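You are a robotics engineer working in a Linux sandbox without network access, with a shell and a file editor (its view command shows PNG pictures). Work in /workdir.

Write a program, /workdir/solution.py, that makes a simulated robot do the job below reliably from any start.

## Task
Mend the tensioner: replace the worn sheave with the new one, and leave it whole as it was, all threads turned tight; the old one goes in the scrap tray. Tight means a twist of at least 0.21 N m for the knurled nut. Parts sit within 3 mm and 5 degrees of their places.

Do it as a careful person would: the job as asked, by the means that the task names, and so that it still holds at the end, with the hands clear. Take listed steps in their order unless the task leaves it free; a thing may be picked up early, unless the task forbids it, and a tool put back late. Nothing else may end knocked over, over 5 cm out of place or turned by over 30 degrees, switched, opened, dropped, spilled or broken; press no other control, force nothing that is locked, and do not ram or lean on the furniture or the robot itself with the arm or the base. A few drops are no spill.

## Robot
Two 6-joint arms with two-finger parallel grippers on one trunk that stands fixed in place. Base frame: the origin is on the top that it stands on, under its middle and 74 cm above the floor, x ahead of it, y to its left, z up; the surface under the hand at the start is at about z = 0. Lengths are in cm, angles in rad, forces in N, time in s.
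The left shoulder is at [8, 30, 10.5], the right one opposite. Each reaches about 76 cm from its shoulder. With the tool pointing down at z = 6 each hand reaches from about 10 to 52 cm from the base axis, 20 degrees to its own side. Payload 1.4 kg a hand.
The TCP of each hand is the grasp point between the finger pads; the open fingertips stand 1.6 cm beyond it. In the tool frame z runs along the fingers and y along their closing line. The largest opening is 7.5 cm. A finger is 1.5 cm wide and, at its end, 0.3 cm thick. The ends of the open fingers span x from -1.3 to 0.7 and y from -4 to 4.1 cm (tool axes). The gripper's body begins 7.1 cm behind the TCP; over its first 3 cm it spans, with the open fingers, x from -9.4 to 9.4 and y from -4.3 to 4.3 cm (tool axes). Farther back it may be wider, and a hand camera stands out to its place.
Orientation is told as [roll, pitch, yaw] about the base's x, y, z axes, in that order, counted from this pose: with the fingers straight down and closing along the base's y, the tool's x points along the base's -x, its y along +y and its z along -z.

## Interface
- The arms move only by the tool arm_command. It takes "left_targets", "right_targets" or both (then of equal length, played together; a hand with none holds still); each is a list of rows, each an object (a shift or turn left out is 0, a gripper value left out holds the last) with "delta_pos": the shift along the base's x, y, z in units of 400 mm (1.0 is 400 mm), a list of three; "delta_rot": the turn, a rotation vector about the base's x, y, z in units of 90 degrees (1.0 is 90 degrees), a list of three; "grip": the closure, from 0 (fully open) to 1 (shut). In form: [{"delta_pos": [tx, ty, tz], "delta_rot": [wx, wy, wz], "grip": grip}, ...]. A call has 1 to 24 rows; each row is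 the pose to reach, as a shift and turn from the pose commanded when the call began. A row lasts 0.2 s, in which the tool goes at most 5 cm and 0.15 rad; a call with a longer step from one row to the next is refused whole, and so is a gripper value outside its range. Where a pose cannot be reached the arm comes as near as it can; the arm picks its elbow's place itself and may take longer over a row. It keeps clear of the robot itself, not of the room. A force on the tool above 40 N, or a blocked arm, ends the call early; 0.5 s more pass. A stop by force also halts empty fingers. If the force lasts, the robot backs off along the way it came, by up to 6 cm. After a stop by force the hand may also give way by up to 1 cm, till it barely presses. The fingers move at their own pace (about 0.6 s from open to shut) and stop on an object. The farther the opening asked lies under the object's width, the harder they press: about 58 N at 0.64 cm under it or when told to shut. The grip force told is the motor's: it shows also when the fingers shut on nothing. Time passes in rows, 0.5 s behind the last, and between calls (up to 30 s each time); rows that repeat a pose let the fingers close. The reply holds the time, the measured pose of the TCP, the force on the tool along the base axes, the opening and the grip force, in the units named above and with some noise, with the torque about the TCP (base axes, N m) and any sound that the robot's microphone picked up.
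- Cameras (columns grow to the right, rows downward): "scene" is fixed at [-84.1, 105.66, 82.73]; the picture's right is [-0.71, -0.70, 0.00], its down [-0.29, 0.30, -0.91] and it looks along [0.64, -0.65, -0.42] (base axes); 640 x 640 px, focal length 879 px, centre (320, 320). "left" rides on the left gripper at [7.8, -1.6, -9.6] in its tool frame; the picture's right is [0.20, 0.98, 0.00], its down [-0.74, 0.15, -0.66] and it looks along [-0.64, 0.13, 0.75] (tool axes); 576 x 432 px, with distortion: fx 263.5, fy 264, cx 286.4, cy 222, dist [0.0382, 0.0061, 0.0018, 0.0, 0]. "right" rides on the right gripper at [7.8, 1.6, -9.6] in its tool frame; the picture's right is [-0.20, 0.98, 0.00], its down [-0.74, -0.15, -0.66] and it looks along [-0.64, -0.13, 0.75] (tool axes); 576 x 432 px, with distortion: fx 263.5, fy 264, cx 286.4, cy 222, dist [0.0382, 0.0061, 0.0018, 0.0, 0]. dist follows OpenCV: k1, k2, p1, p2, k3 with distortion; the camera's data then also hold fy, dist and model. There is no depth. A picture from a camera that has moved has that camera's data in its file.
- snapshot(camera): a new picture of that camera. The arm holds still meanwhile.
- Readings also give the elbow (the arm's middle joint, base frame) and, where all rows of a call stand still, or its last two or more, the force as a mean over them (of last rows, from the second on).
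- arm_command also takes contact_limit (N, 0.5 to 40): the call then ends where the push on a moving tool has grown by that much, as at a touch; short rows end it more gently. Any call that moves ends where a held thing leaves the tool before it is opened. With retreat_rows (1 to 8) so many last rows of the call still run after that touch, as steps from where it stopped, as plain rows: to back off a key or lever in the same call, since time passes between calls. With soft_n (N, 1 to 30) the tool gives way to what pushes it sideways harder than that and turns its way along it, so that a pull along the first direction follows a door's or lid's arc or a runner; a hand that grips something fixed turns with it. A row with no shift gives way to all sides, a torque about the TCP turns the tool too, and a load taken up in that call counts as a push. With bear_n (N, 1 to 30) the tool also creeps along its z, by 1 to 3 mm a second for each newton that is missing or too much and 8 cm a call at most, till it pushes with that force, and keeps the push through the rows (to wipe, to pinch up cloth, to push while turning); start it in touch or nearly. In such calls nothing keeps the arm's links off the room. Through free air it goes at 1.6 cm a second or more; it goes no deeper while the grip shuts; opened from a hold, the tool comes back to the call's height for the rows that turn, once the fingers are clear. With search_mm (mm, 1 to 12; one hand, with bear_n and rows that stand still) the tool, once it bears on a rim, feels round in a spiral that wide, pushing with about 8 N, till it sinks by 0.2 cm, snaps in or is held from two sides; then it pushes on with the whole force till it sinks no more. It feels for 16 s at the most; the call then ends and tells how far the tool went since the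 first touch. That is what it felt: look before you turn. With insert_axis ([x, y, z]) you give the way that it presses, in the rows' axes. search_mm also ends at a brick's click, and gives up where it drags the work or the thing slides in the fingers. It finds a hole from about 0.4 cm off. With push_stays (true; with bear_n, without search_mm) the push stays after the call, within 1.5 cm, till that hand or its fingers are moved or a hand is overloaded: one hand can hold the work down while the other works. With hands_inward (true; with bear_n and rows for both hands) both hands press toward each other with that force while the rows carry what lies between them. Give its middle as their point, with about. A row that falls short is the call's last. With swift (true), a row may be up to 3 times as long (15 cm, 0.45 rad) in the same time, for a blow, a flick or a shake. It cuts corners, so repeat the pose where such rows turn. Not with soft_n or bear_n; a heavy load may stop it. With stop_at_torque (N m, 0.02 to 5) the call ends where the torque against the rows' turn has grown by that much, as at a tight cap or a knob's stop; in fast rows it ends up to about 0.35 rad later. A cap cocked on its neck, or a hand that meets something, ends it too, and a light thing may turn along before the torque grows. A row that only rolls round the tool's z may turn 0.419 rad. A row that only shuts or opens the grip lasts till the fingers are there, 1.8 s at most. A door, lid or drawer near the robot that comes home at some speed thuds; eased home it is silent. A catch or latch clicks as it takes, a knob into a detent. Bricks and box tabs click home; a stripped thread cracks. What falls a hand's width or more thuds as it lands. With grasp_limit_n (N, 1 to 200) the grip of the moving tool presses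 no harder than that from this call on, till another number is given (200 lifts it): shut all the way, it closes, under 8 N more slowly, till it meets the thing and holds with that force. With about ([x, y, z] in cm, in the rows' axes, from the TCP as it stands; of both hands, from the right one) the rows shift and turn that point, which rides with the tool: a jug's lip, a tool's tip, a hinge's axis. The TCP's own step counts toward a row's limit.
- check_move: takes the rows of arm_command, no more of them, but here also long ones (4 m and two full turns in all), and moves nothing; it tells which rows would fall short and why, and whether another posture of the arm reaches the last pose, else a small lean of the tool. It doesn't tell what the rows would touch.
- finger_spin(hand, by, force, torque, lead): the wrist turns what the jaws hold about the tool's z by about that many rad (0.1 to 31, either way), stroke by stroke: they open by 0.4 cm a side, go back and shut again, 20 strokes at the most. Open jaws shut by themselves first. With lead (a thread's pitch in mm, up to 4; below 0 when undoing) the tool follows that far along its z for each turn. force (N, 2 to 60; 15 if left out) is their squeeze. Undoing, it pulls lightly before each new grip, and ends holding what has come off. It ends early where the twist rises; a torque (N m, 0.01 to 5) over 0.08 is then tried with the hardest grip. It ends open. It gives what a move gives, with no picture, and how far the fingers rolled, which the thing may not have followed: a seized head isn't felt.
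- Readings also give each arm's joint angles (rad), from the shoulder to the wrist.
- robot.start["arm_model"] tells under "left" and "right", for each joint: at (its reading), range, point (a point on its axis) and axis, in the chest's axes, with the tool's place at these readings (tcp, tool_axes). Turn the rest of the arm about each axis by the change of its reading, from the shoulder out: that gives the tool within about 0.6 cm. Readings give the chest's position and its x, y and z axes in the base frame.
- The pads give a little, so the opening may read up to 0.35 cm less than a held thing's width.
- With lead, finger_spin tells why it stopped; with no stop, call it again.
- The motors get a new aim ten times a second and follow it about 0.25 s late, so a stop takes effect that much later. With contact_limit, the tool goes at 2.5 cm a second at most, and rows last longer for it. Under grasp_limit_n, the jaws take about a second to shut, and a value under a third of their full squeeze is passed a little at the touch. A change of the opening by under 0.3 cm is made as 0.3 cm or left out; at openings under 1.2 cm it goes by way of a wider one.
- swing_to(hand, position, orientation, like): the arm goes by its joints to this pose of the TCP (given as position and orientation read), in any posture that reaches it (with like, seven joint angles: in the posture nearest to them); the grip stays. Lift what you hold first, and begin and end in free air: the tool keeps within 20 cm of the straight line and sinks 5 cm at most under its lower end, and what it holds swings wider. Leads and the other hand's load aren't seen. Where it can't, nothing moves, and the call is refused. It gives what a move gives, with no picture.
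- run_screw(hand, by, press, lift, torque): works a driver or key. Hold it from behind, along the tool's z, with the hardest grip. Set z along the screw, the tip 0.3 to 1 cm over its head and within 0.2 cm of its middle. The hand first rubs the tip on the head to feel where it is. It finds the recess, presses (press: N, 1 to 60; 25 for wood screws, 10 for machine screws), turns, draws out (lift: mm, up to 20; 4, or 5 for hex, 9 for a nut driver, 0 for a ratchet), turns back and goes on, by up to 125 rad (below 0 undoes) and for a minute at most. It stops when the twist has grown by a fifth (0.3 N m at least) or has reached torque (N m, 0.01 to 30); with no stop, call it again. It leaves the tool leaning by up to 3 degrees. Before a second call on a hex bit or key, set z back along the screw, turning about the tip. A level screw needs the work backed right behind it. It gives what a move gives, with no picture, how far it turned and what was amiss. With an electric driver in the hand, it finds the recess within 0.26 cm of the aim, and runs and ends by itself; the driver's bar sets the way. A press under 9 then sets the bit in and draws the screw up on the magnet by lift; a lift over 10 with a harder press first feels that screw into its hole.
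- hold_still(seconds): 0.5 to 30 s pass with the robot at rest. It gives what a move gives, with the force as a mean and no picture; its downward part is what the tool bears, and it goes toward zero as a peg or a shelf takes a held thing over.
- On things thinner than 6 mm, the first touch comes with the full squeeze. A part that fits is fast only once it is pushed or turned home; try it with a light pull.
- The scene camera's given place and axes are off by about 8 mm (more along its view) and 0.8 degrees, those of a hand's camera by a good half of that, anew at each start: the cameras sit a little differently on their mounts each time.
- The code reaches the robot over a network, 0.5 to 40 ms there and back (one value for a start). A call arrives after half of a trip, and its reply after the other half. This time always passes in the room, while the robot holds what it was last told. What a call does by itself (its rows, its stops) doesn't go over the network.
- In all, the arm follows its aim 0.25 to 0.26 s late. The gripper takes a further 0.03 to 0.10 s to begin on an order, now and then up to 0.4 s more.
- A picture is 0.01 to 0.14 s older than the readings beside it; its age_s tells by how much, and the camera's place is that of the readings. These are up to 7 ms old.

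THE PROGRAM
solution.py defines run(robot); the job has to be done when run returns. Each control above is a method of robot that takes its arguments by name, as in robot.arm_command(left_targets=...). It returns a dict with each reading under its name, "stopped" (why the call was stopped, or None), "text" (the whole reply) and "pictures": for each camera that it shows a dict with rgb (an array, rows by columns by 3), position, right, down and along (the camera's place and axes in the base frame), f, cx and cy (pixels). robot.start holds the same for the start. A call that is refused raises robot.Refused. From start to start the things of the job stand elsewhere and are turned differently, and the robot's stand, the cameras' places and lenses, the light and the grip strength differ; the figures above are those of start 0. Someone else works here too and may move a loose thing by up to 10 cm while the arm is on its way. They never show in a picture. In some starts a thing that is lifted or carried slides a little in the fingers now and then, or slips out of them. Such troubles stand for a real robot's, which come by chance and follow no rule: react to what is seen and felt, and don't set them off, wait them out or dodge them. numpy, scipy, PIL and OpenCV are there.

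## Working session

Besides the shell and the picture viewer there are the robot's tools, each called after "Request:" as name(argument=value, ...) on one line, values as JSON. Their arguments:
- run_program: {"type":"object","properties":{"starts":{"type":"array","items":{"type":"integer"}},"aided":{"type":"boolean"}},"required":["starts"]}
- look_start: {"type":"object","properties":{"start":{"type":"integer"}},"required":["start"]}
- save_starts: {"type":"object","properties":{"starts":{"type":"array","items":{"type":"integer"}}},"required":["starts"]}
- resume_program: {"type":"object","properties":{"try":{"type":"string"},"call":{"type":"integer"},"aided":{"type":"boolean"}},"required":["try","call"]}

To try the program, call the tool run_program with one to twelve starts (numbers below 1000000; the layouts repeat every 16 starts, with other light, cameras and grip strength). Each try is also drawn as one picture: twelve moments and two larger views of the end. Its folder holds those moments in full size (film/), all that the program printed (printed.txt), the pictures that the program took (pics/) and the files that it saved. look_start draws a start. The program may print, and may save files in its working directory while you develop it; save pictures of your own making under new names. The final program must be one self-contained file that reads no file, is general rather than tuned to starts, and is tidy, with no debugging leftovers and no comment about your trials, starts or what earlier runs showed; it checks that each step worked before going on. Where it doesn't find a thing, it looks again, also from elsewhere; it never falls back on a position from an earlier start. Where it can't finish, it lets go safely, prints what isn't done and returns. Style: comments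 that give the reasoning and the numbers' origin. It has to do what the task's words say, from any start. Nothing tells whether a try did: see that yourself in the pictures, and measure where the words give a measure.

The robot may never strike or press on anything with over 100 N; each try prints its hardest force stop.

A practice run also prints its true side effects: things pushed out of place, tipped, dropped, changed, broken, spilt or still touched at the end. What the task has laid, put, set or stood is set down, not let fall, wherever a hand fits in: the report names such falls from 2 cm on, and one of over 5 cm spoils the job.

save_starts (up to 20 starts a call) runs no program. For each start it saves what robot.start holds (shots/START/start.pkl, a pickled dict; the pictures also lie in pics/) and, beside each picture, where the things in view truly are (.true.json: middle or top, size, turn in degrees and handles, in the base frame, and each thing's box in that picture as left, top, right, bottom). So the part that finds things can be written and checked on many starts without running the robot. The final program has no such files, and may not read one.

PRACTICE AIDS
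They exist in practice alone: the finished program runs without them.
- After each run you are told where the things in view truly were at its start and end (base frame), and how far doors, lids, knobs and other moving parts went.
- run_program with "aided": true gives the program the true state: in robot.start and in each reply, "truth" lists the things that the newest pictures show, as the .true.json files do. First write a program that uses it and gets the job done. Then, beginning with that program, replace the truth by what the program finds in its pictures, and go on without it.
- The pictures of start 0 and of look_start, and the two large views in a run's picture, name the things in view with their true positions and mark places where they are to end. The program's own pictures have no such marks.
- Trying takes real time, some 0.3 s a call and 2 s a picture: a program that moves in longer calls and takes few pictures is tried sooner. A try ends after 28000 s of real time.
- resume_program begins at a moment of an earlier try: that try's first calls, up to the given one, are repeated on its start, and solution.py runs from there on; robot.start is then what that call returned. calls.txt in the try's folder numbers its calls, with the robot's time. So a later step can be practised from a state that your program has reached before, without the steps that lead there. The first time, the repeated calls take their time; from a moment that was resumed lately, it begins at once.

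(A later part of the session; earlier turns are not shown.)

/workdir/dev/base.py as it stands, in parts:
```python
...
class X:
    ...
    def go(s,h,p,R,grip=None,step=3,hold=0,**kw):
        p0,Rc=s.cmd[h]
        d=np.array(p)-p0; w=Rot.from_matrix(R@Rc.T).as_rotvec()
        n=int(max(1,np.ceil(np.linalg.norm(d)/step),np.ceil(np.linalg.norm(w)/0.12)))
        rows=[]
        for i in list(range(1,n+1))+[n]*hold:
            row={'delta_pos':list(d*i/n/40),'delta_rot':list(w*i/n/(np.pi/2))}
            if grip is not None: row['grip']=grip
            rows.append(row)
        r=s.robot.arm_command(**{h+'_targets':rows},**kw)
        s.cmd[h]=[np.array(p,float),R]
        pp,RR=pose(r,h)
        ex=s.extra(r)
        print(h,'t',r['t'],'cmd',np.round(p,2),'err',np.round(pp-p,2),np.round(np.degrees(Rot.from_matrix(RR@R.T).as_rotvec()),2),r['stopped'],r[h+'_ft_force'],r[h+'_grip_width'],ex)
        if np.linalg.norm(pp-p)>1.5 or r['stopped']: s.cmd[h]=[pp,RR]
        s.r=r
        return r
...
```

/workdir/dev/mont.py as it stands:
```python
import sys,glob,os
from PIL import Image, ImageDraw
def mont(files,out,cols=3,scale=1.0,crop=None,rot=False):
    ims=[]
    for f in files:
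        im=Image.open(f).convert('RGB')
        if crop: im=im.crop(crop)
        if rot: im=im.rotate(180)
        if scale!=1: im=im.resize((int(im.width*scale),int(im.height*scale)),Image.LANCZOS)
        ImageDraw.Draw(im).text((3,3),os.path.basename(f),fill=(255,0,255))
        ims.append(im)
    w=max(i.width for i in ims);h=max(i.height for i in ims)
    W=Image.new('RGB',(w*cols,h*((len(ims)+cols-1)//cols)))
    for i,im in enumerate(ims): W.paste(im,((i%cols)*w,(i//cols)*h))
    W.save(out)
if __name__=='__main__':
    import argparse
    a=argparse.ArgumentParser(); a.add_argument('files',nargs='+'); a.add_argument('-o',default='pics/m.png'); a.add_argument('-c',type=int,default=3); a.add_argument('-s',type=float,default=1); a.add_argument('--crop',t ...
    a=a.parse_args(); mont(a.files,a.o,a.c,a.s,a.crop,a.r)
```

View /workdir/pics/m.png

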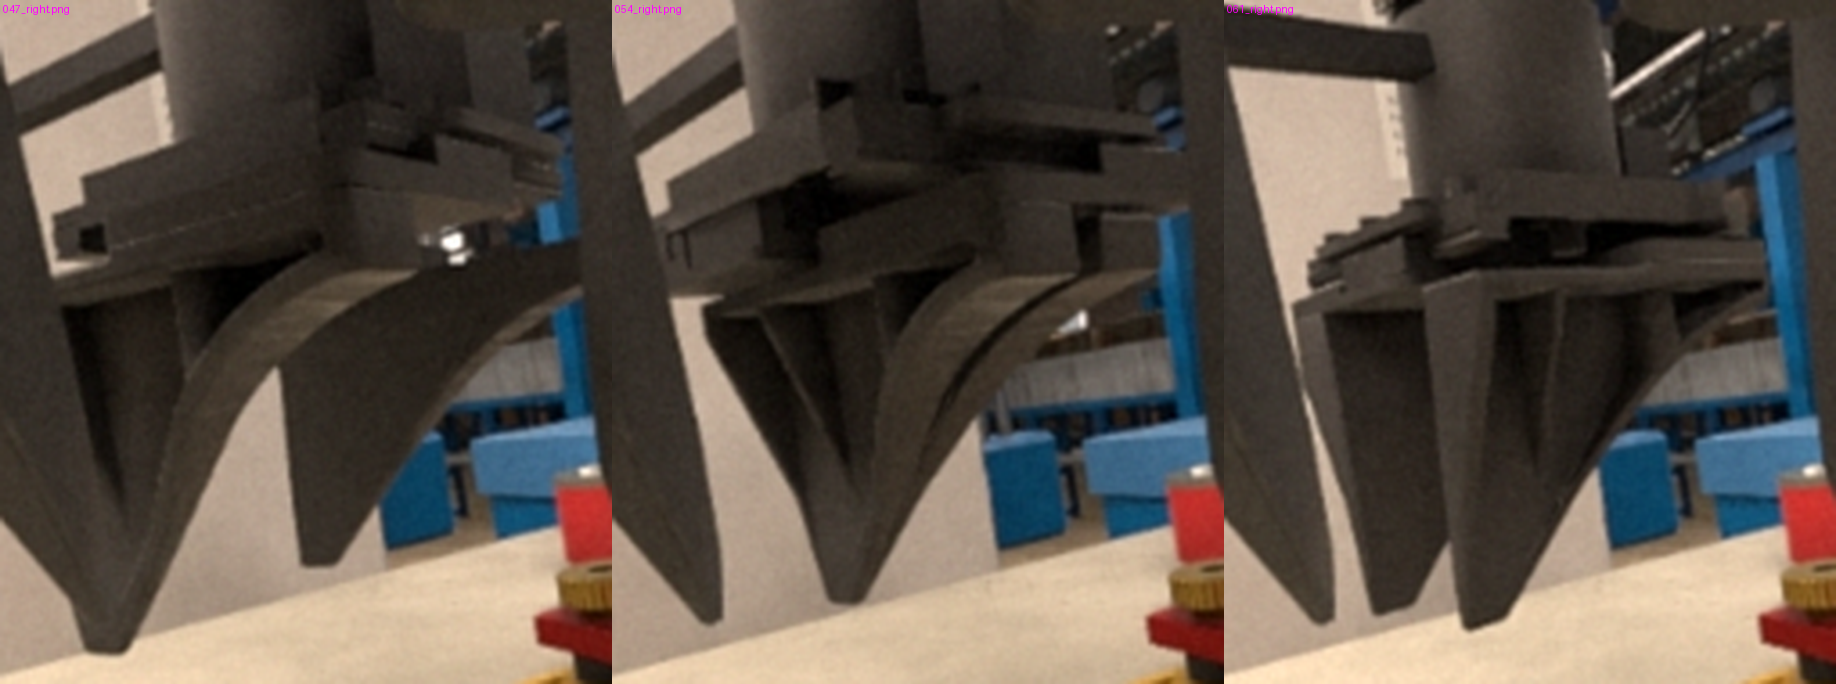

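View /workdir/pics/m2.png

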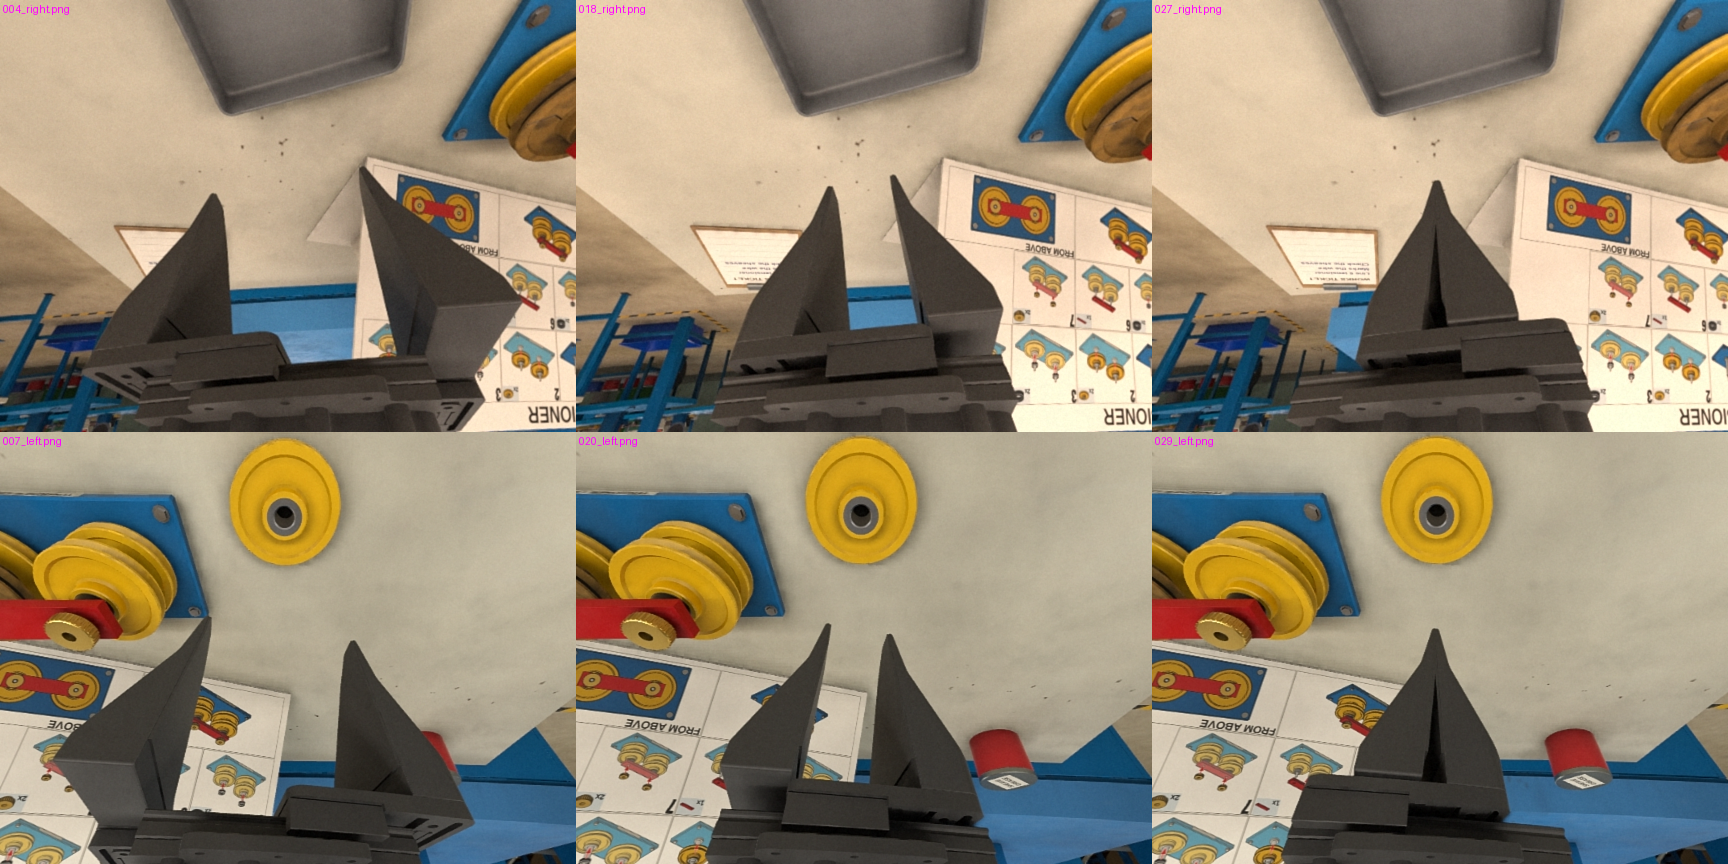

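```bash
cd /workdir && cat > dev/rough.py <<'EOF'
# rough manual PnP for one picture, to get first dimensions
import pickle,cv2,numpy as np
L=pickle.load(open('runs/003_start0/log.pkl','rb'))
def cam(p):
    K=np.array([[p['f'],0,p['cx']],[0,p['fy'],p['cy']],[0,0,1]]);return K,p['dist']
for i,name in ((8,'020'),(7,'018'),(4,'011'),(5,'014'),(1,'004'),(2,'006')):
    p=L[i]['pic'];K,d=cam(p)
    R=np.array([p['right'],p['down'],p['along']]);t=-R@p['position']
    P=np.array([[25.5,-0.5,10.9],[25.5,10.5,10.9],[24,-2.5,9.5],[27,-2.5,9.5],[19,-7,0],[32,-7,0],[19,17,0]])
    uv=cv2.projectPoints(P,cv2.Rodrigues(R)[0],t,K,d)[0][:,0]
    im=cv2.resize(p['rgb'][:,:,::-1].copy(),None,fx=2,fy=2)
    for u in uv: cv2.circle(im,tuple((u*2+0.5).astype(int)),4,(255,0,255),-1)
    cv2.imwrite(f'pics/r{name}.png',im[:600,200:1100])
EOF
python3 dev/rough.py; python3 dev/mont.py pics/r0*.png -c 2 -o pics/m.png; rm pics/r0*.png
```

```text
(no output)
```

View /workdir/pics/m.png

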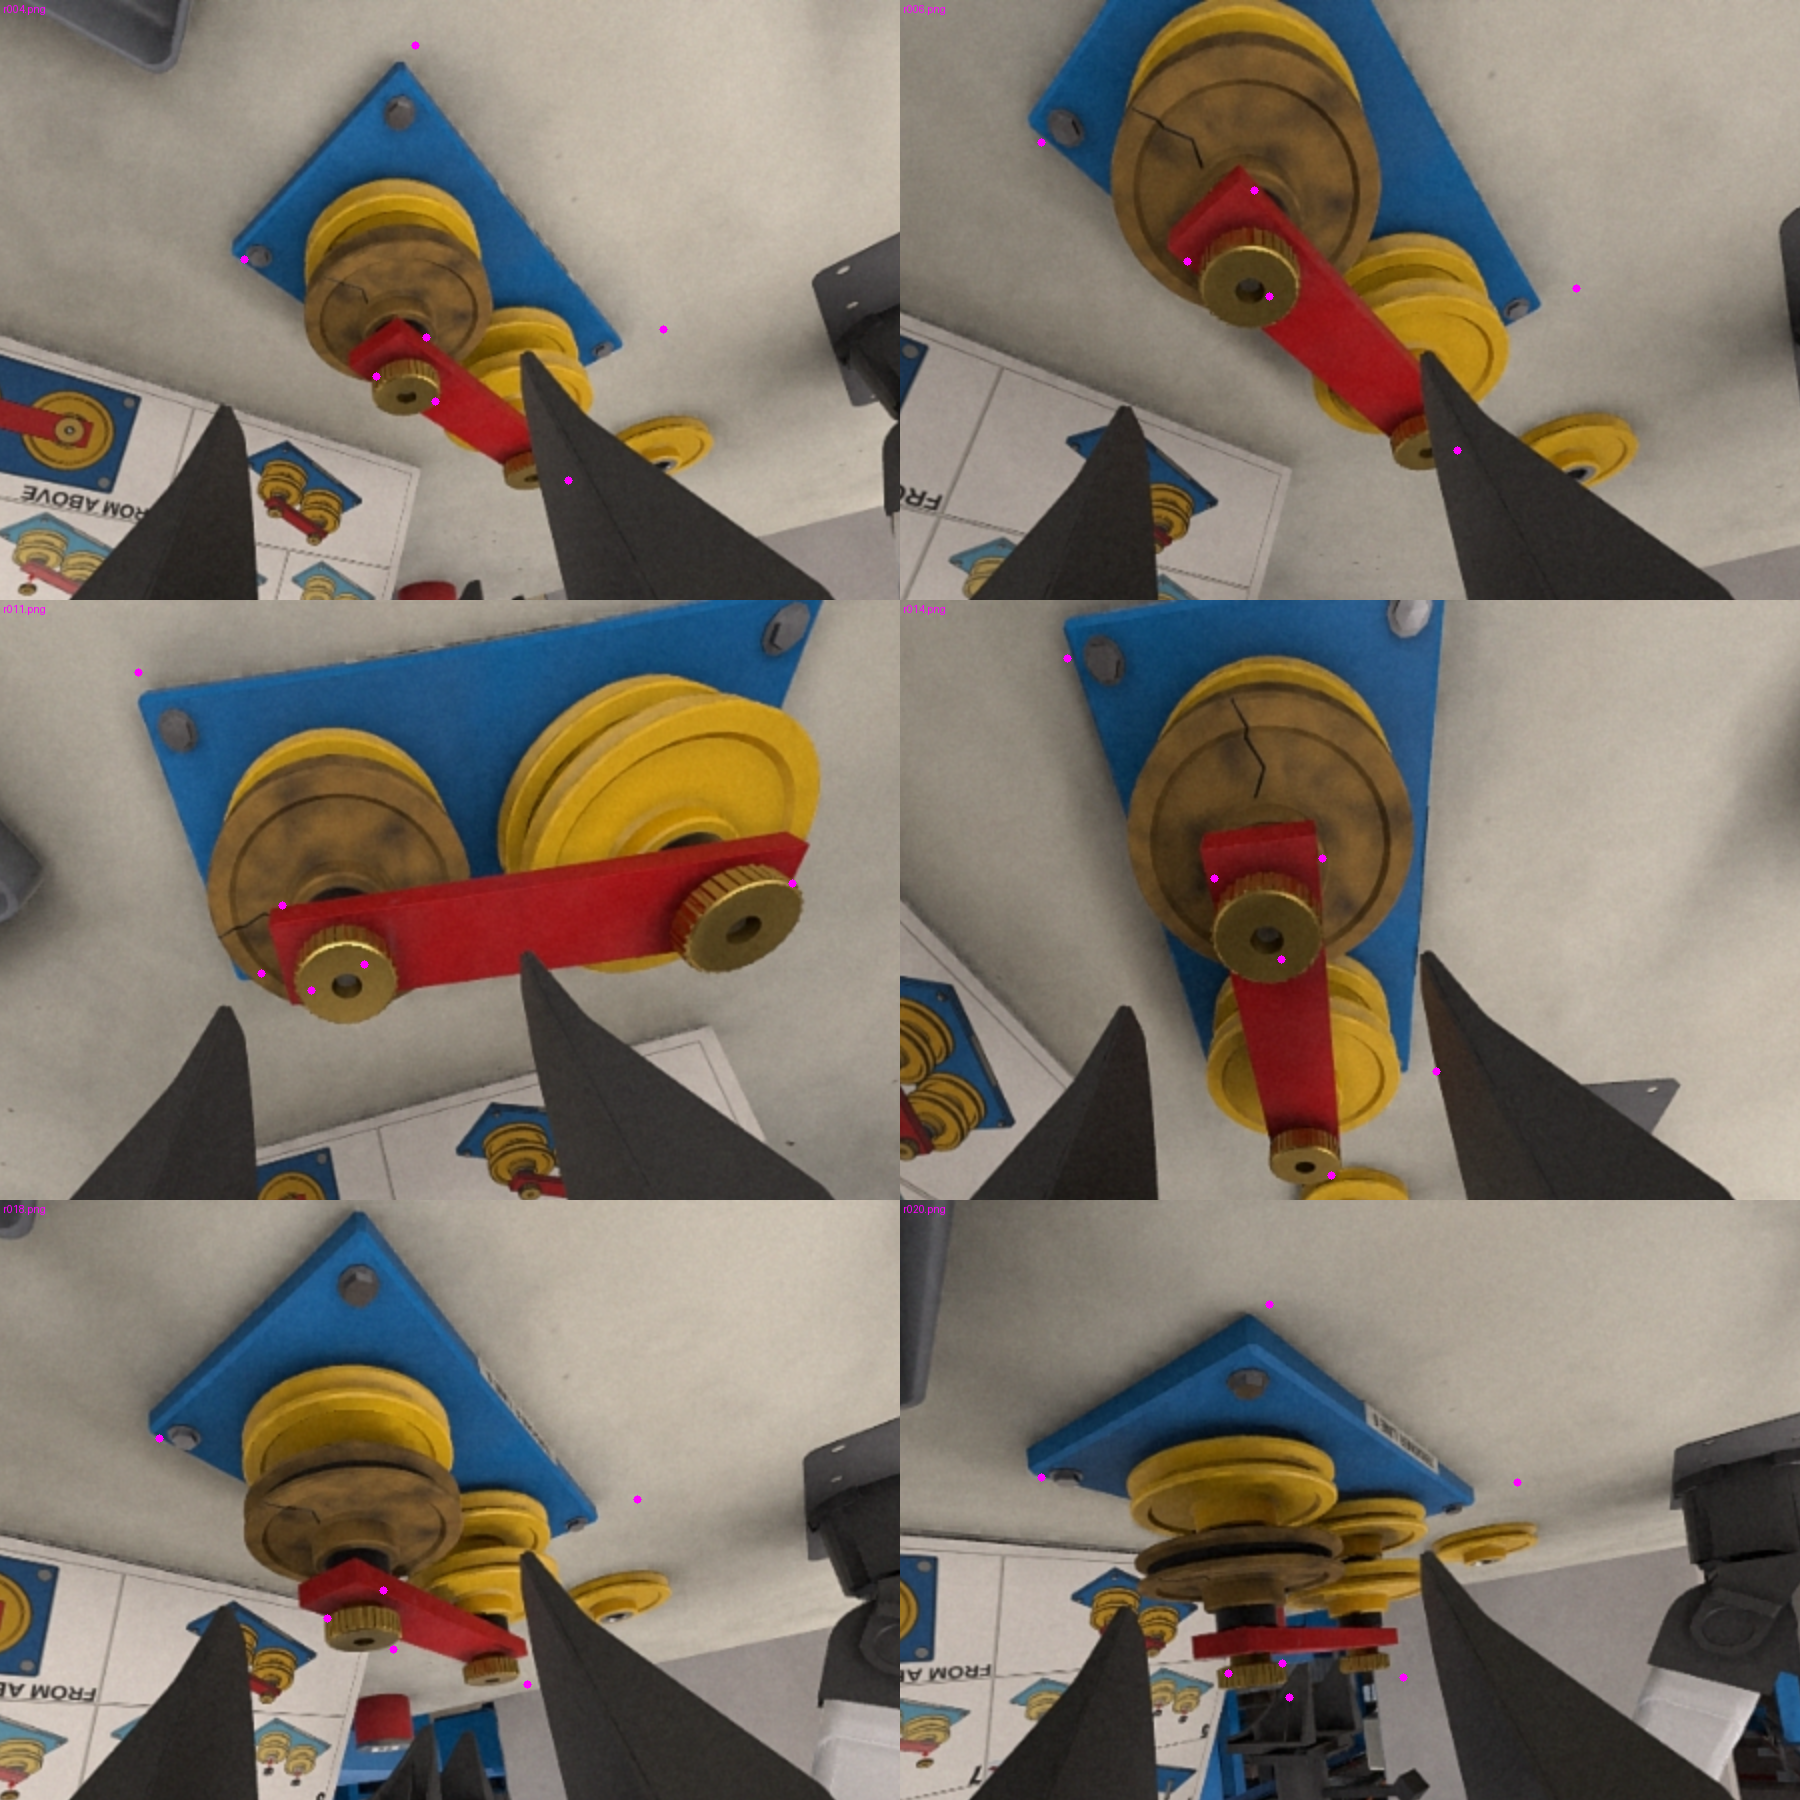

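```bash
cd /workdir && cat > dev/vis0.py <<'EOF'
import numpy as np, cv2
from scipy.spatial import ConvexHull
from scipy.spatial.transform import Rotation as Rot

def frame(R=np.eye(3), p=(0, 0, 0)):
    T = np.eye(4); T[:3, :3] = R; T[:3, 3] = p
    return T
def inv(T): return frame(T[:3, :3].T, -T[:3, :3].T @ T[:3, 3])
def apply(T, P): return np.asarray(P) @ T[:3, :3].T + T[:3, 3]
def turn(v): return Rot.from_rotvec(v).as_matrix()
def rotvec(R): return Rot.from_matrix(R).as_rotvec()
def twist(x): return frame(turn(x[3:]), x[:3])
def untwist(T): return np.r_[T[:3, 3], rotvec(T[:3, :3])]
def at(x, y, z=0., yaw=0.): return frame(turn([0, 0, yaw]), (x, y, z))

TABLE, BLUE, YELLOW, BROWN, RED, BRASS, BLACK, STEEL, GREY, FINGER, HOLE = range(11)
NAMES='TABLE BLUE YELLOW BROWN RED BRASS BLACK STEEL GREY FINGER HOLE'.split()
# a=(R-G)/S, b=((R+G)/2-B)/S, l=log(S/3)
PAINT = np.array([
 [0,0,-.05,.02,.025,.25],
 [-.27,-.33,-.8,.08,.08,.35],
 [.11,.36,-.3,.04,.08,.25],
 [.14,.21,-.8,.04,.06,.3],
 [.55,.26,-.85,.12,.08,.3],
 [.11,.26,-.8,.07,.08,.45],
 [0,0,-1.6,.06,.06,.45],
 [-.01,-.03,-.6,.03,.04,.45],
 [-.01,-.03,-.65,.02,.025,.3],
 [0,0,-1.25,.04,.04,.3],
 [.07,.15,-1.6,.08,.12,.45]])
def features(c):
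    s = c.sum(-1) + 0.15
    return np.stack([(c[..., 0] - c[..., 1]) / s, ((c[..., 0] + c[..., 1]) / 2 - c[..., 2]) / s, np.log(s / 3.15)], -1)
def likeness(f, m):
    p = PAINT[m]
    d2 = (((f - p[..., :3]) / p[..., 3:]) ** 2).sum(-1)
    return (1 + d2 / 5) ** -4 / p[..., 3:].prod(-1)

class Solid:
    def __init__(self, cylinders=(), hulls=()):
        self.cyl = np.array(cylinders, float).reshape(-1, 6)   # x y z0 z1 r material
        self.hulls = []
        self.material = [int(m) for m in self.cyl[:, 5]]
        for V, m in hulls:
            V = np.array(V, float); H = ConvexHull(V)
            edges = set()
            for i, simplex in enumerate(H.simplices):
                for k, j in enumerate(H.neighbors[i]):
                    if H.equations[i, :3] @ H.equations[j, :3] < 0.99999:
                        a, b = np.delete(simplex, k); edges.add((min(a, b), max(a, b), min(i,j), max(i,j)))
            e = np.array(sorted(edges))
            self.hulls.append((np.unique(H.equations.round(6), axis=0), V[e[:, :2]], H.equations[e[:, 2:]], e[:, :2]))
            self.material.append(m)
    def hits(self, o, d):
        out = []
        if len(self.cyl):
            x, y, z0, z1, r = (self.cyl[:, i, None] for i in range(5))
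            ox, oy = o[0] - x, o[1] - y
            a = d[:, 0] ** 2 + d[:, 1] ** 2 + 1e-12
            b = (ox * d[:, 0] + oy * d[:, 1]) / a
            disc = b * b - (ox * ox + oy * oy - r * r) / a
            root = np.sqrt(np.maximum(disc, 0))
            dz = np.where(abs(d[:, 2]) < 1e-9, 1e-9, d[:, 2])
            ta, tb = (z0 - o[2]) / dz, (z1 - o[2]) / dz
            near = np.maximum(-b - root, np.minimum(ta, tb)); far = np.minimum(-b + root, np.maximum(ta, tb))
            out.append(np.where((disc > 0) & (near < far) & (near > 0), near, np.inf))
        for planes, *_ in self.hulls:
            rate = planes[:, :3] @ d.T
            t = -(planes[:, :3] @ o + planes[:, 3])[:, None] / np.where(abs(rate) < 1e-9, 1e-9, rate)
            near = np.where(rate < 0, t, -np.inf).max(0); far = np.where(rate >= 0, t, np.inf).min(0)
            out.append(np.where((near < far) & (near > 0), near, np.inf)[None])
        return np.concatenate(out)
    def outline(self, eye, pitch):
        """points, tangents, primitive index, tag"""
        P, D, I, G = [], [], [], []
        def line(a, b, i, g):
            step = pitch * np.linalg.norm((a + b) / 2 - eye)
            n = max(1, int(np.linalg.norm(b - a) / step))
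            s = (np.arange(n)[:, None] + .5) / n
            P.append(a + s * (b - a)); D.append(np.tile((b - a) / np.linalg.norm(b - a), (n, 1))); I.append(np.full(n, i))
            G.append(np.c_[np.tile(g,(n,1)),s])
        for i, (x, y, z0, z1, r, _) in enumerate(self.cyl):
            v = eye[:2] - (x, y); far = np.hypot(*v)
            n = max(10, int(6.28 * r / (pitch * np.linalg.norm(eye - (x, y, z1)))))
            a = np.arange(n) * 2 * np.pi / n
            c = np.c_[np.cos(a), np.sin(a)]
            facing = c @ v > r
            for k,(z, seen) in enumerate(((z0, eye[2] < z0), (z1, eye[2] > z1))):
                e = c[facing != seen]
                P.append(np.c_[e * r + (x, y), np.full(len(e), z)]); D.append(np.c_[-e[:, 1], e[:, 0], np.zeros(len(e))]); I.append(np.full(len(e), i))
                G.append(np.tile([0,0,k],(len(e),1)))
            if far > r and z1 - z0 > 0.15:
                for sign in (-1, 1):
                    a = np.arctan2(v[1], v[0]) + sign * np.arccos(r / far)
                    q = np.array([x + r * np.cos(a), y + r * np.sin(a)])
                    line(np.r_[q, z0], np.r_[q, z1], i, [0,0])
        for i, (_, edges, faces, ids) in enumerate(self.hulls):
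            front = faces[..., :3] @ eye + faces[..., 3] > 0
            k=front[:, 0] != front[:, 1]
            for (a, b),g in zip(edges[k],ids[k]):
                line(a, b, len(self.cyl) + i, g)
        return np.concatenate(P), np.concatenate(D), np.concatenate(I), np.concatenate(G)

def box(hx, hy, z0, z1, x=0, y=0):
    return [(x + a * hx, y + b * hy, z) for a in (-1, 1) for b in (-1, 1) for z in (z0, z1)]

class View:
    def __init__(self, pic):
        rgb = pic['rgb']; h, w = rgb.shape[:2]
        self.K = np.array([[pic['f'], 0, pic['cx']], [0, pic.get('fy', pic['f']), pic['cy']], [0, 0, 1.]])
        self.dist = np.array(pic.get('dist', np.zeros(5)), float)
        self.size = w, h
        self.T = frame(Rot.from_matrix(np.array([pic['right'], pic['down'], pic['along']]).T).as_matrix(), pic['position'])
        small = rgb[::4, ::4].reshape(-1, 3).astype(float)
        grey = small[(np.ptp(small, axis=1) < 0.3 * small.max(1)) & (small.mean(1) > 100)]
        self.white = np.median(grey, 0) if len(grey) > 100 else np.full(3, 170.)
        self.rgb = (rgb / self.white).astype(np.float32)
    def pixels(self, P):
        z = np.maximum(P[..., 2], 1e-3)
        x, y = P[..., 0] / z, P[..., 1] / z
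        k1, k2, p1, p2, k3 = self.dist
        r2 = x * x + y * y; k = 1 + r2 * (k1 + r2 * (k2 + r2 * k3))
        u = x * k + 2 * p1 * x * y + p2 * (r2 + 2 * x * x); v = y * k + p1 * (r2 + 2 * y * y) + 2 * p2 * x * y
        return np.stack([u * self.K[0, 0] + self.K[0, 2], v * self.K[1, 1] + self.K[1, 2]], -1)
    def inside(self, uv, margin=1):
        return (uv[..., 0] > margin) & (uv[..., 1] > margin) & (uv[..., 0] < self.size[0] - 1 - margin) & (uv[..., 1] < self.size[1] - 1 - margin)
    def sample(self, uv):
        return cv2.remap(self.rgb, uv.astype(np.float32), None, cv2.INTER_LINEAR, borderMode=cv2.BORDER_REPLICATE)

def cast(items, d):
    """items: (solid, pose in camera). returns depth, global primitive index (-1)"""
    t = np.concatenate([s.hits(inv(T)[:3, 3], d @ T[:3, :3]) for s, T in items])
    k = t.argmin(0); depth = t[k, np.arange(len(k))]
    return depth, np.where(np.isfinite(depth), k, -1)

def edges(view, items, pitch=4, clear=2.5):
    f = view.K[0, 0]
    L, P, D, I, O, G = [], [], [], [], [], []
    n0 = 0
    for j, (s, T) in enumerate(items):
        p, d, i, g = s.outline(inv(T)[:3, 3], pitch / f)
        L.append(p); P.append(apply(T, p)); D.append(d @ T[:3, :3].T); I.append(i + n0); O.append(np.full(len(p), j)); G.append(np.c_[i,g]); n0 += len(s.material)
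    L, P, D, I, O, G = map(np.concatenate, (L, P, D, I, O, G))
    k = (P[:, 2] > 1) & (np.hypot(P[:, 0], P[:, 1]) < 1.6 * P[:, 2]) & view.inside(view.pixels(P), 4)
    L, P, D, I, O, G = (a[k] for a in (L, P, D, I, O, G))
    material = np.array([m for s, _ in items for m in s.material] + [TABLE])
    x = P / P[:, 2:]
    t = D[:, :2] - x[:, :2] * D[:, 2:]
    n = np.c_[-t[:, 1], t[:, 0]]; n /= np.linalg.norm(n, axis=1)[:, None] + 1e-12
    off = np.c_[n, np.zeros(len(n))] / f
    _, a = cast(items, x - 0.05 * off); _, b = cast(items, x + 0.05 * off)
    flip = b == I
    off[flip] *= -1
    inner, outer = np.where(flip, b, a), np.where(flip, a, b)
    k = (inner == I) & (material[inner] != material[outer])
    L, P, O, G, x, off, mi, mo = (a[k] for a in (L, P, O, G, x, off, material[inner], material[outer]))
    k = (material[cast(items, x - clear * off)[1]] == mi) & (material[cast(items, x + clear * off)[1]] == mo)
    L, P, O, G, x, off, mi, mo = (a[k] for a in (L, P, O, G, x, off, mi, mo))
    uv = view.pixels(x); n = view.pixels(x + off) - uv; n /= np.linalg.norm(n, axis=1)[:, None]
    return dict(L=L, P=P, owner=O, tag=G, uv=uv, n=n, inner=mi, outer=mo)

def measure(view, e, reach):
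    w = 3
    s = np.arange(-reach - w - 1, reach + w + 1.01, 0.5)
    uv = e['uv'][:, None] + e['n'][:, None] * s[None, :, None]
    c = view.sample(uv); f = features(c)
    a = likeness(f, e['inner'][:, None]); b = likeness(f, e['outer'][:, None])
    other = 3.
    pa, pb = a / (a + b + other), (b + 0.5*other) / (a + b + other)
    ok = view.inside(uv, 0)
    pa, pb = pa * ok, pb * ok
    ca, cb = np.cumsum(pa, 1), np.cumsum(pb, 1)
    j = np.arange(2 * w + 2, len(s) - 2 * w - 2)
    score = np.minimum(ca[:, j - 1] - ca[:, j - 1 - 2 * w], cb[:, j + 2 * w] - cb[:, j]) / (2 * w)
    best = (score - 0.15 * (s[j] / reach) ** 2).argmax(1); r = np.arange(len(best))
    quality = score[r, best]; best = j[best]
    win = c[r[:, None], best[:, None] + np.arange(-7, 8)]
    step = win[:, 10:14].mean(1) - win[:, 1:5].mean(1)
    g = ((win[:, 2:] - win[:, :-2]) * step[:, None]).sum(-1)
    g = cv2.GaussianBlur(g, (5, 1), 1.0)
    pk = g[:, 2:-2].argmax(1) + 2
    lo, mid, hi = g[r, pk - 1], g[r, pk], g[r, pk + 1]
    curve = lo + hi - 2 * mid
    sub = np.clip((lo - hi) / np.minimum(2 * curve, -1e-9), -1, 1)
    good = (quality > 0.4) & (mid >= lo) & (mid >= hi) & (np.linalg.norm(step, axis=1) > 0.1)
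    return s[best] + 0.5 * (pk - 6 + sub), good

def draw(view, e, d=None, good=None, sc=3, crop=None):
    im = cv2.resize(np.clip(view.rgb * view.white, 0, 255).astype(np.uint8)[:, :, ::-1], None, fx=sc, fy=sc, interpolation=cv2.INTER_CUBIC)
    for i, u in enumerate(e['uv']):
        q = tuple(np.round(((u + .5) * sc - .5) * 16).astype(int))
        if d is not None and good[i]:
            q2 = tuple(np.round(((u + e['n'][i] * d[i] + .5) * sc - .5) * 16).astype(int))
            cv2.line(im, q, q2, (255, 255, 0), 1, cv2.LINE_AA, 4)
        cv2.circle(im, q, 20, (0, 255, 0) if d is None or good[i] else (255, 0, 255), -1, cv2.LINE_AA, 4)
    if crop: im = im[crop[1] * sc:crop[3] * sc, crop[0] * sc:crop[2] * sc]
    return im

def coarse(view, e, reach=45):
    """image shift and roll that lays the edges on their colours"""
    f = features(cv2.GaussianBlur(view.rgb, (0, 0), 1.5))
    L = np.stack([likeness(f, m) for m in range(len(PAINT))])
    L = np.stack([cv2.blur(l,(3,3)) for l in L / (L + 20)])
    g = np.arange(-reach, reach + 1, 2); best = (-1,)
    k = slice(None, None, max(1, len(e['uv']) // 250))
    c = view.K[:2, 2]
    for roll in np.radians([-6, -4, -2, 0, 2, 4, 6]):
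        R = turn([0, 0, roll])[:2, :2]; total = 1
        for sign, m in ((-1, e['inner'][k]), (1, e['outer'][k])):
            p = ((e['uv'][k] + sign * 3 * e['n'][k] - c) @ R.T + c).round().astype(int)
            u = np.clip(p[:, 0, None, None] + g[None, None], 0, view.size[0] - 1); v = np.clip(p[:, 1, None, None] + g[None, :, None], 0, view.size[1] - 1)
            total = total * L[m[:, None, None], v, u]
        total = total.mean(0); iv, iu = np.unravel_index(total.argmax(), total.shape)
        if total.max() > best[0]: best = total.max(), g[iu], g[iv], roll
    return best
EOF
cat > dev/cal1.py <<'EOF'
import sys; sys.path.insert(0,'dev')
from vis0 import *
import pickle,time
from scipy.optimize import least_squares
D0=dict(px=6.5,py=12,ph=1.2,pc=0.2,bx=5.3,by=10.8,br=0.7,bh=0.12,b2r=0.5,b2h=0.5,z1=1.8,z2=5.15,R=4.5,f0=0.05,f1=0.3,f2=1.1,f3=1.35,rg=3.9,rh=1.8,H=2.4,rs=1.35,sh=0.95,
  barx=1.5,bary=7.5,bz0=8.5,bz1=9.5,nr=1.5,n0=0.5,n1=1.4,nc=0.9,nh=0.4,bush=1.3,bore=0.75,S=5.5)
def solids(D):
    g=type('d',(),D)
    bolts=[c for a in(-1,1) for b in(-1,1) for c in((a*g.bx,b*g.by,g.ph,g.ph+g.bh,g.br,STEEL),(a*g.bx,b*g.by,g.ph,g.ph+g.b2h,g.b2r,STEEL))]
    plate=Solid(bolts,[(box(g.px,g.py,0,g.ph-g.pc)+box(g.px-g.pc,g.py-g.pc,g.ph,g.ph),BLUE)])
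    def sheave(m): return Solid([(0,0,g.f0,g.f1,g.R,m),(0,0,g.f2,g.f3,g.R,m),(0,0,0,g.f3+.01,g.rg,m),(0,0,0.01,g.H,g.rh,m),(0,0,g.H,g.H+.002,g.bush,STEEL)])
    spacer=Solid([(0,0,0,g.sh,g.rs,BLACK)])
    bar=Solid([],[(box(g.barx,g.bary,g.bz0,g.bz1),RED)])
    nut=Solid([(0,0,0,g.n0,g.nc,BRASS),(0,0,g.n0,g.n1,g.nr,BRASS),(0,0,g.n1,g.n1+.002,g.nh,HOLE)])
    sy=sheave(YELLOW)
    it=[(plate,at(0,0)),(bar,at(0,0))]
    for s in(-1,1):
        y=s*g.S
        it+=[(sy,at(0,y,g.z1)),(spacer,at(0,y,g.z1+g.H)),(sy if s>0 else sheave(BROWN),at(0,y,g.z2)),(spacer,at(0,y,g.z2+g.H)),(nut,at(0,y,g.bz1))]
    return it,sy
def fingers(h,w):
    V=[(.4,0,1.7),(-.4,0,1.7),(.4,.3,1.7),(-.4,.3,1.7),(2,0,-6),(2,2.6,-6),(-6,0,-6),(-6,2.6,-6),(1,1,-1),(-1,1,-1)]
    return Solid([],[([(x,s*(w/2+t),z) for x,t,z in V],FINGER) for s in(-1,1)]+[(box(4,7,-10,-6,-2),FINGER)])
def mount(h):
    s=1 if h=='left' else -1
    R=np.array([[s*.204,.979,0],[-.739,s*.154,-.656],[-.642,s*.134,.755]]).T
    return frame(Rot.from_matrix(R).as_matrix(),(7.8,-1.6*s,-9.6))
def track(v,items,T,extra,sched=(10,6,4,3,2),ver=False):
    for reach in sched:
        its=[(s,inv(T)@W) for s,W in items]+extra
        e=edges(v,its); k=(e['owner']<len(items))&(e['outer']!=FINGER); e={a:b[k] for a,b in e.items()}
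        d,good=measure(v,e,reach)
        tgt=e['uv']+e['n']*d[:,None]
        def res(x): return ((v.pixels(apply(inv(twist(x)),e['P'][good]))-tgt[good])*e['n'][good]).sum(1)
        r=least_squares(res,np.zeros(6),loss='cauchy',f_scale=reach/3)
        T=T@twist(r.x)
    return T,e,d,good
if __name__=='__main__':
    data=[]
    for run,c,new,idx in(('003_start0',(25.5,5),(23.2,32.9),[1,2,3,4,5,6,7,8,9,19,20]),('004_start5',(30.5,5),(25.7,25.6),[14,16,18,1])):
        L=pickle.load(open(f'runs/{run}/log.pkl','rb'))
        for i in idx:
            l=L[i]; v=View(l['pic']); it,sy=solids(D0)
            items=[(s,at(*c)@W) for s,W in it]
            extra=[(fingers(l['cam'],l['read'][l['cam']+'_grip_width']),inv(mount(l['cam'])))]
            T=v.T; t0=time.time()
            e=edges(v,[(s,inv(T)@W) for s,W in items]+extra); k=(e['owner']<len(items))&(e['outer']!=FINGER); e={a:b[k] for a,b in e.items()}
            sc,du,dv,roll=coarse(v,e); t1=time.time()
            T=T@inv(frame(turn([-dv/263,du/263,0])@turn([0,0,roll])))
            T,e,d,good=track(v,items,T,extra)
            print(run,i,round(sc,2),du,dv,round(roll,2),len(d),good.sum(),np.median(abs(d[good])).round(2),untwist(inv(v.T)@T).round(3),round(t1-t0,2),round(time.time()-t1,2))
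            cv2.imwrite(f'pics/t{len(data):02d}.png',draw(v,e,d,good,2,(100,0,576,300)))
            data.append((l,c,T))
    pickle.dump(data,open('dev/cal1.pkl','wb'))
EOF
python3 dev/cal1.py; python3 dev/mont.py pics/t0[0-5].png -c 2 -o pics/m.png
```

```text
003_start0 1 0.41 -17 -7 0.07 346 271 0.74 [-0.467  0.196 -1.185 -0.011  0.068 -0.027] 0.26 0.1
003_start0 2 0.47 -17 -7 0.07 371 270 0.21 [-0.164 -0.418  0.115 -0.033  0.059 -0.038] 0.2 0.11
003_start0 3 0.44 -17 -7 0.07 405 281 0.24 [-0.103 -0.367  0.2   -0.031  0.059 -0.041] 0.18 0.12
003_start0 4 0.29 -13 11 0.03 466 357 0.38 [-0.555 -0.72  -0.499 -0.011  0.074 -0.032] 0.19 0.14
003_start0 5 0.37 -11 -9 0.07 471 334 0.18 [-0.16   0.026  0.632 -0.028  0.049 -0.048] 0.21 0.12
003_start0 6 0.48 -17 -5 0.03 306 250 0.88 [ 0.791 -0.328 -0.486 -0.025  0.022 -0.062] 0.16 0.12
003_start0 7 0.38 -17 -7 0.07 430 327 0.91 [-0.319  0.352 -0.945 -0.004  0.067 -0.027] 0.22 0.11
003_start0 8 0.29 -17 -7 0.07 517 365 0.69 [ 0.37  -0.501 -1.037 -0.041  0.05  -0.056] 0.18 0.12
003_start0 9 0.3 -21 3 0.07 244 196 1.02 [-0.701 -0.472 -1.451 -0.032  0.072 -0.036] 0.16 0.11
003_start0 19 0.42 5 -11 0.0 385 280 0.36 [-0.414 -0.128  0.172 -0.048  0.003  0.01 ] 0.2 0.11
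003_start0 20 0.34 3 -11 -0.03 332 234 0.65 [-0.264  0.398 -0.887 -0.02   0.001  0.006] 0.16 0.1
004_start5 14 0.35 -9 -15 0.0 351 287 0.84 [ 1.55   1.525 -1.083 -0.004 -0.013  0.03 ] 0.19 0.09
004_start5 16 0.32 -11 -15 0.0 408 274 0.31 [ 1.209e+00 -1.140e-01 -3.820e-01 -5.600e-02  1.000e-03  1.000e-03] 0.16 0.09
004_start5 18 0.26 -13 -15 0.0 359 253 0.31 [ 1.205 -0.074 -0.382 -0.056  0.006 -0.003] 0.17 0.09
004_start5 1 0.27 -7 15 -0.03 208 153 0.71 [ 0.918  0.318 -1.742  0.061  0.035  0.028] 0.14 0.08
```

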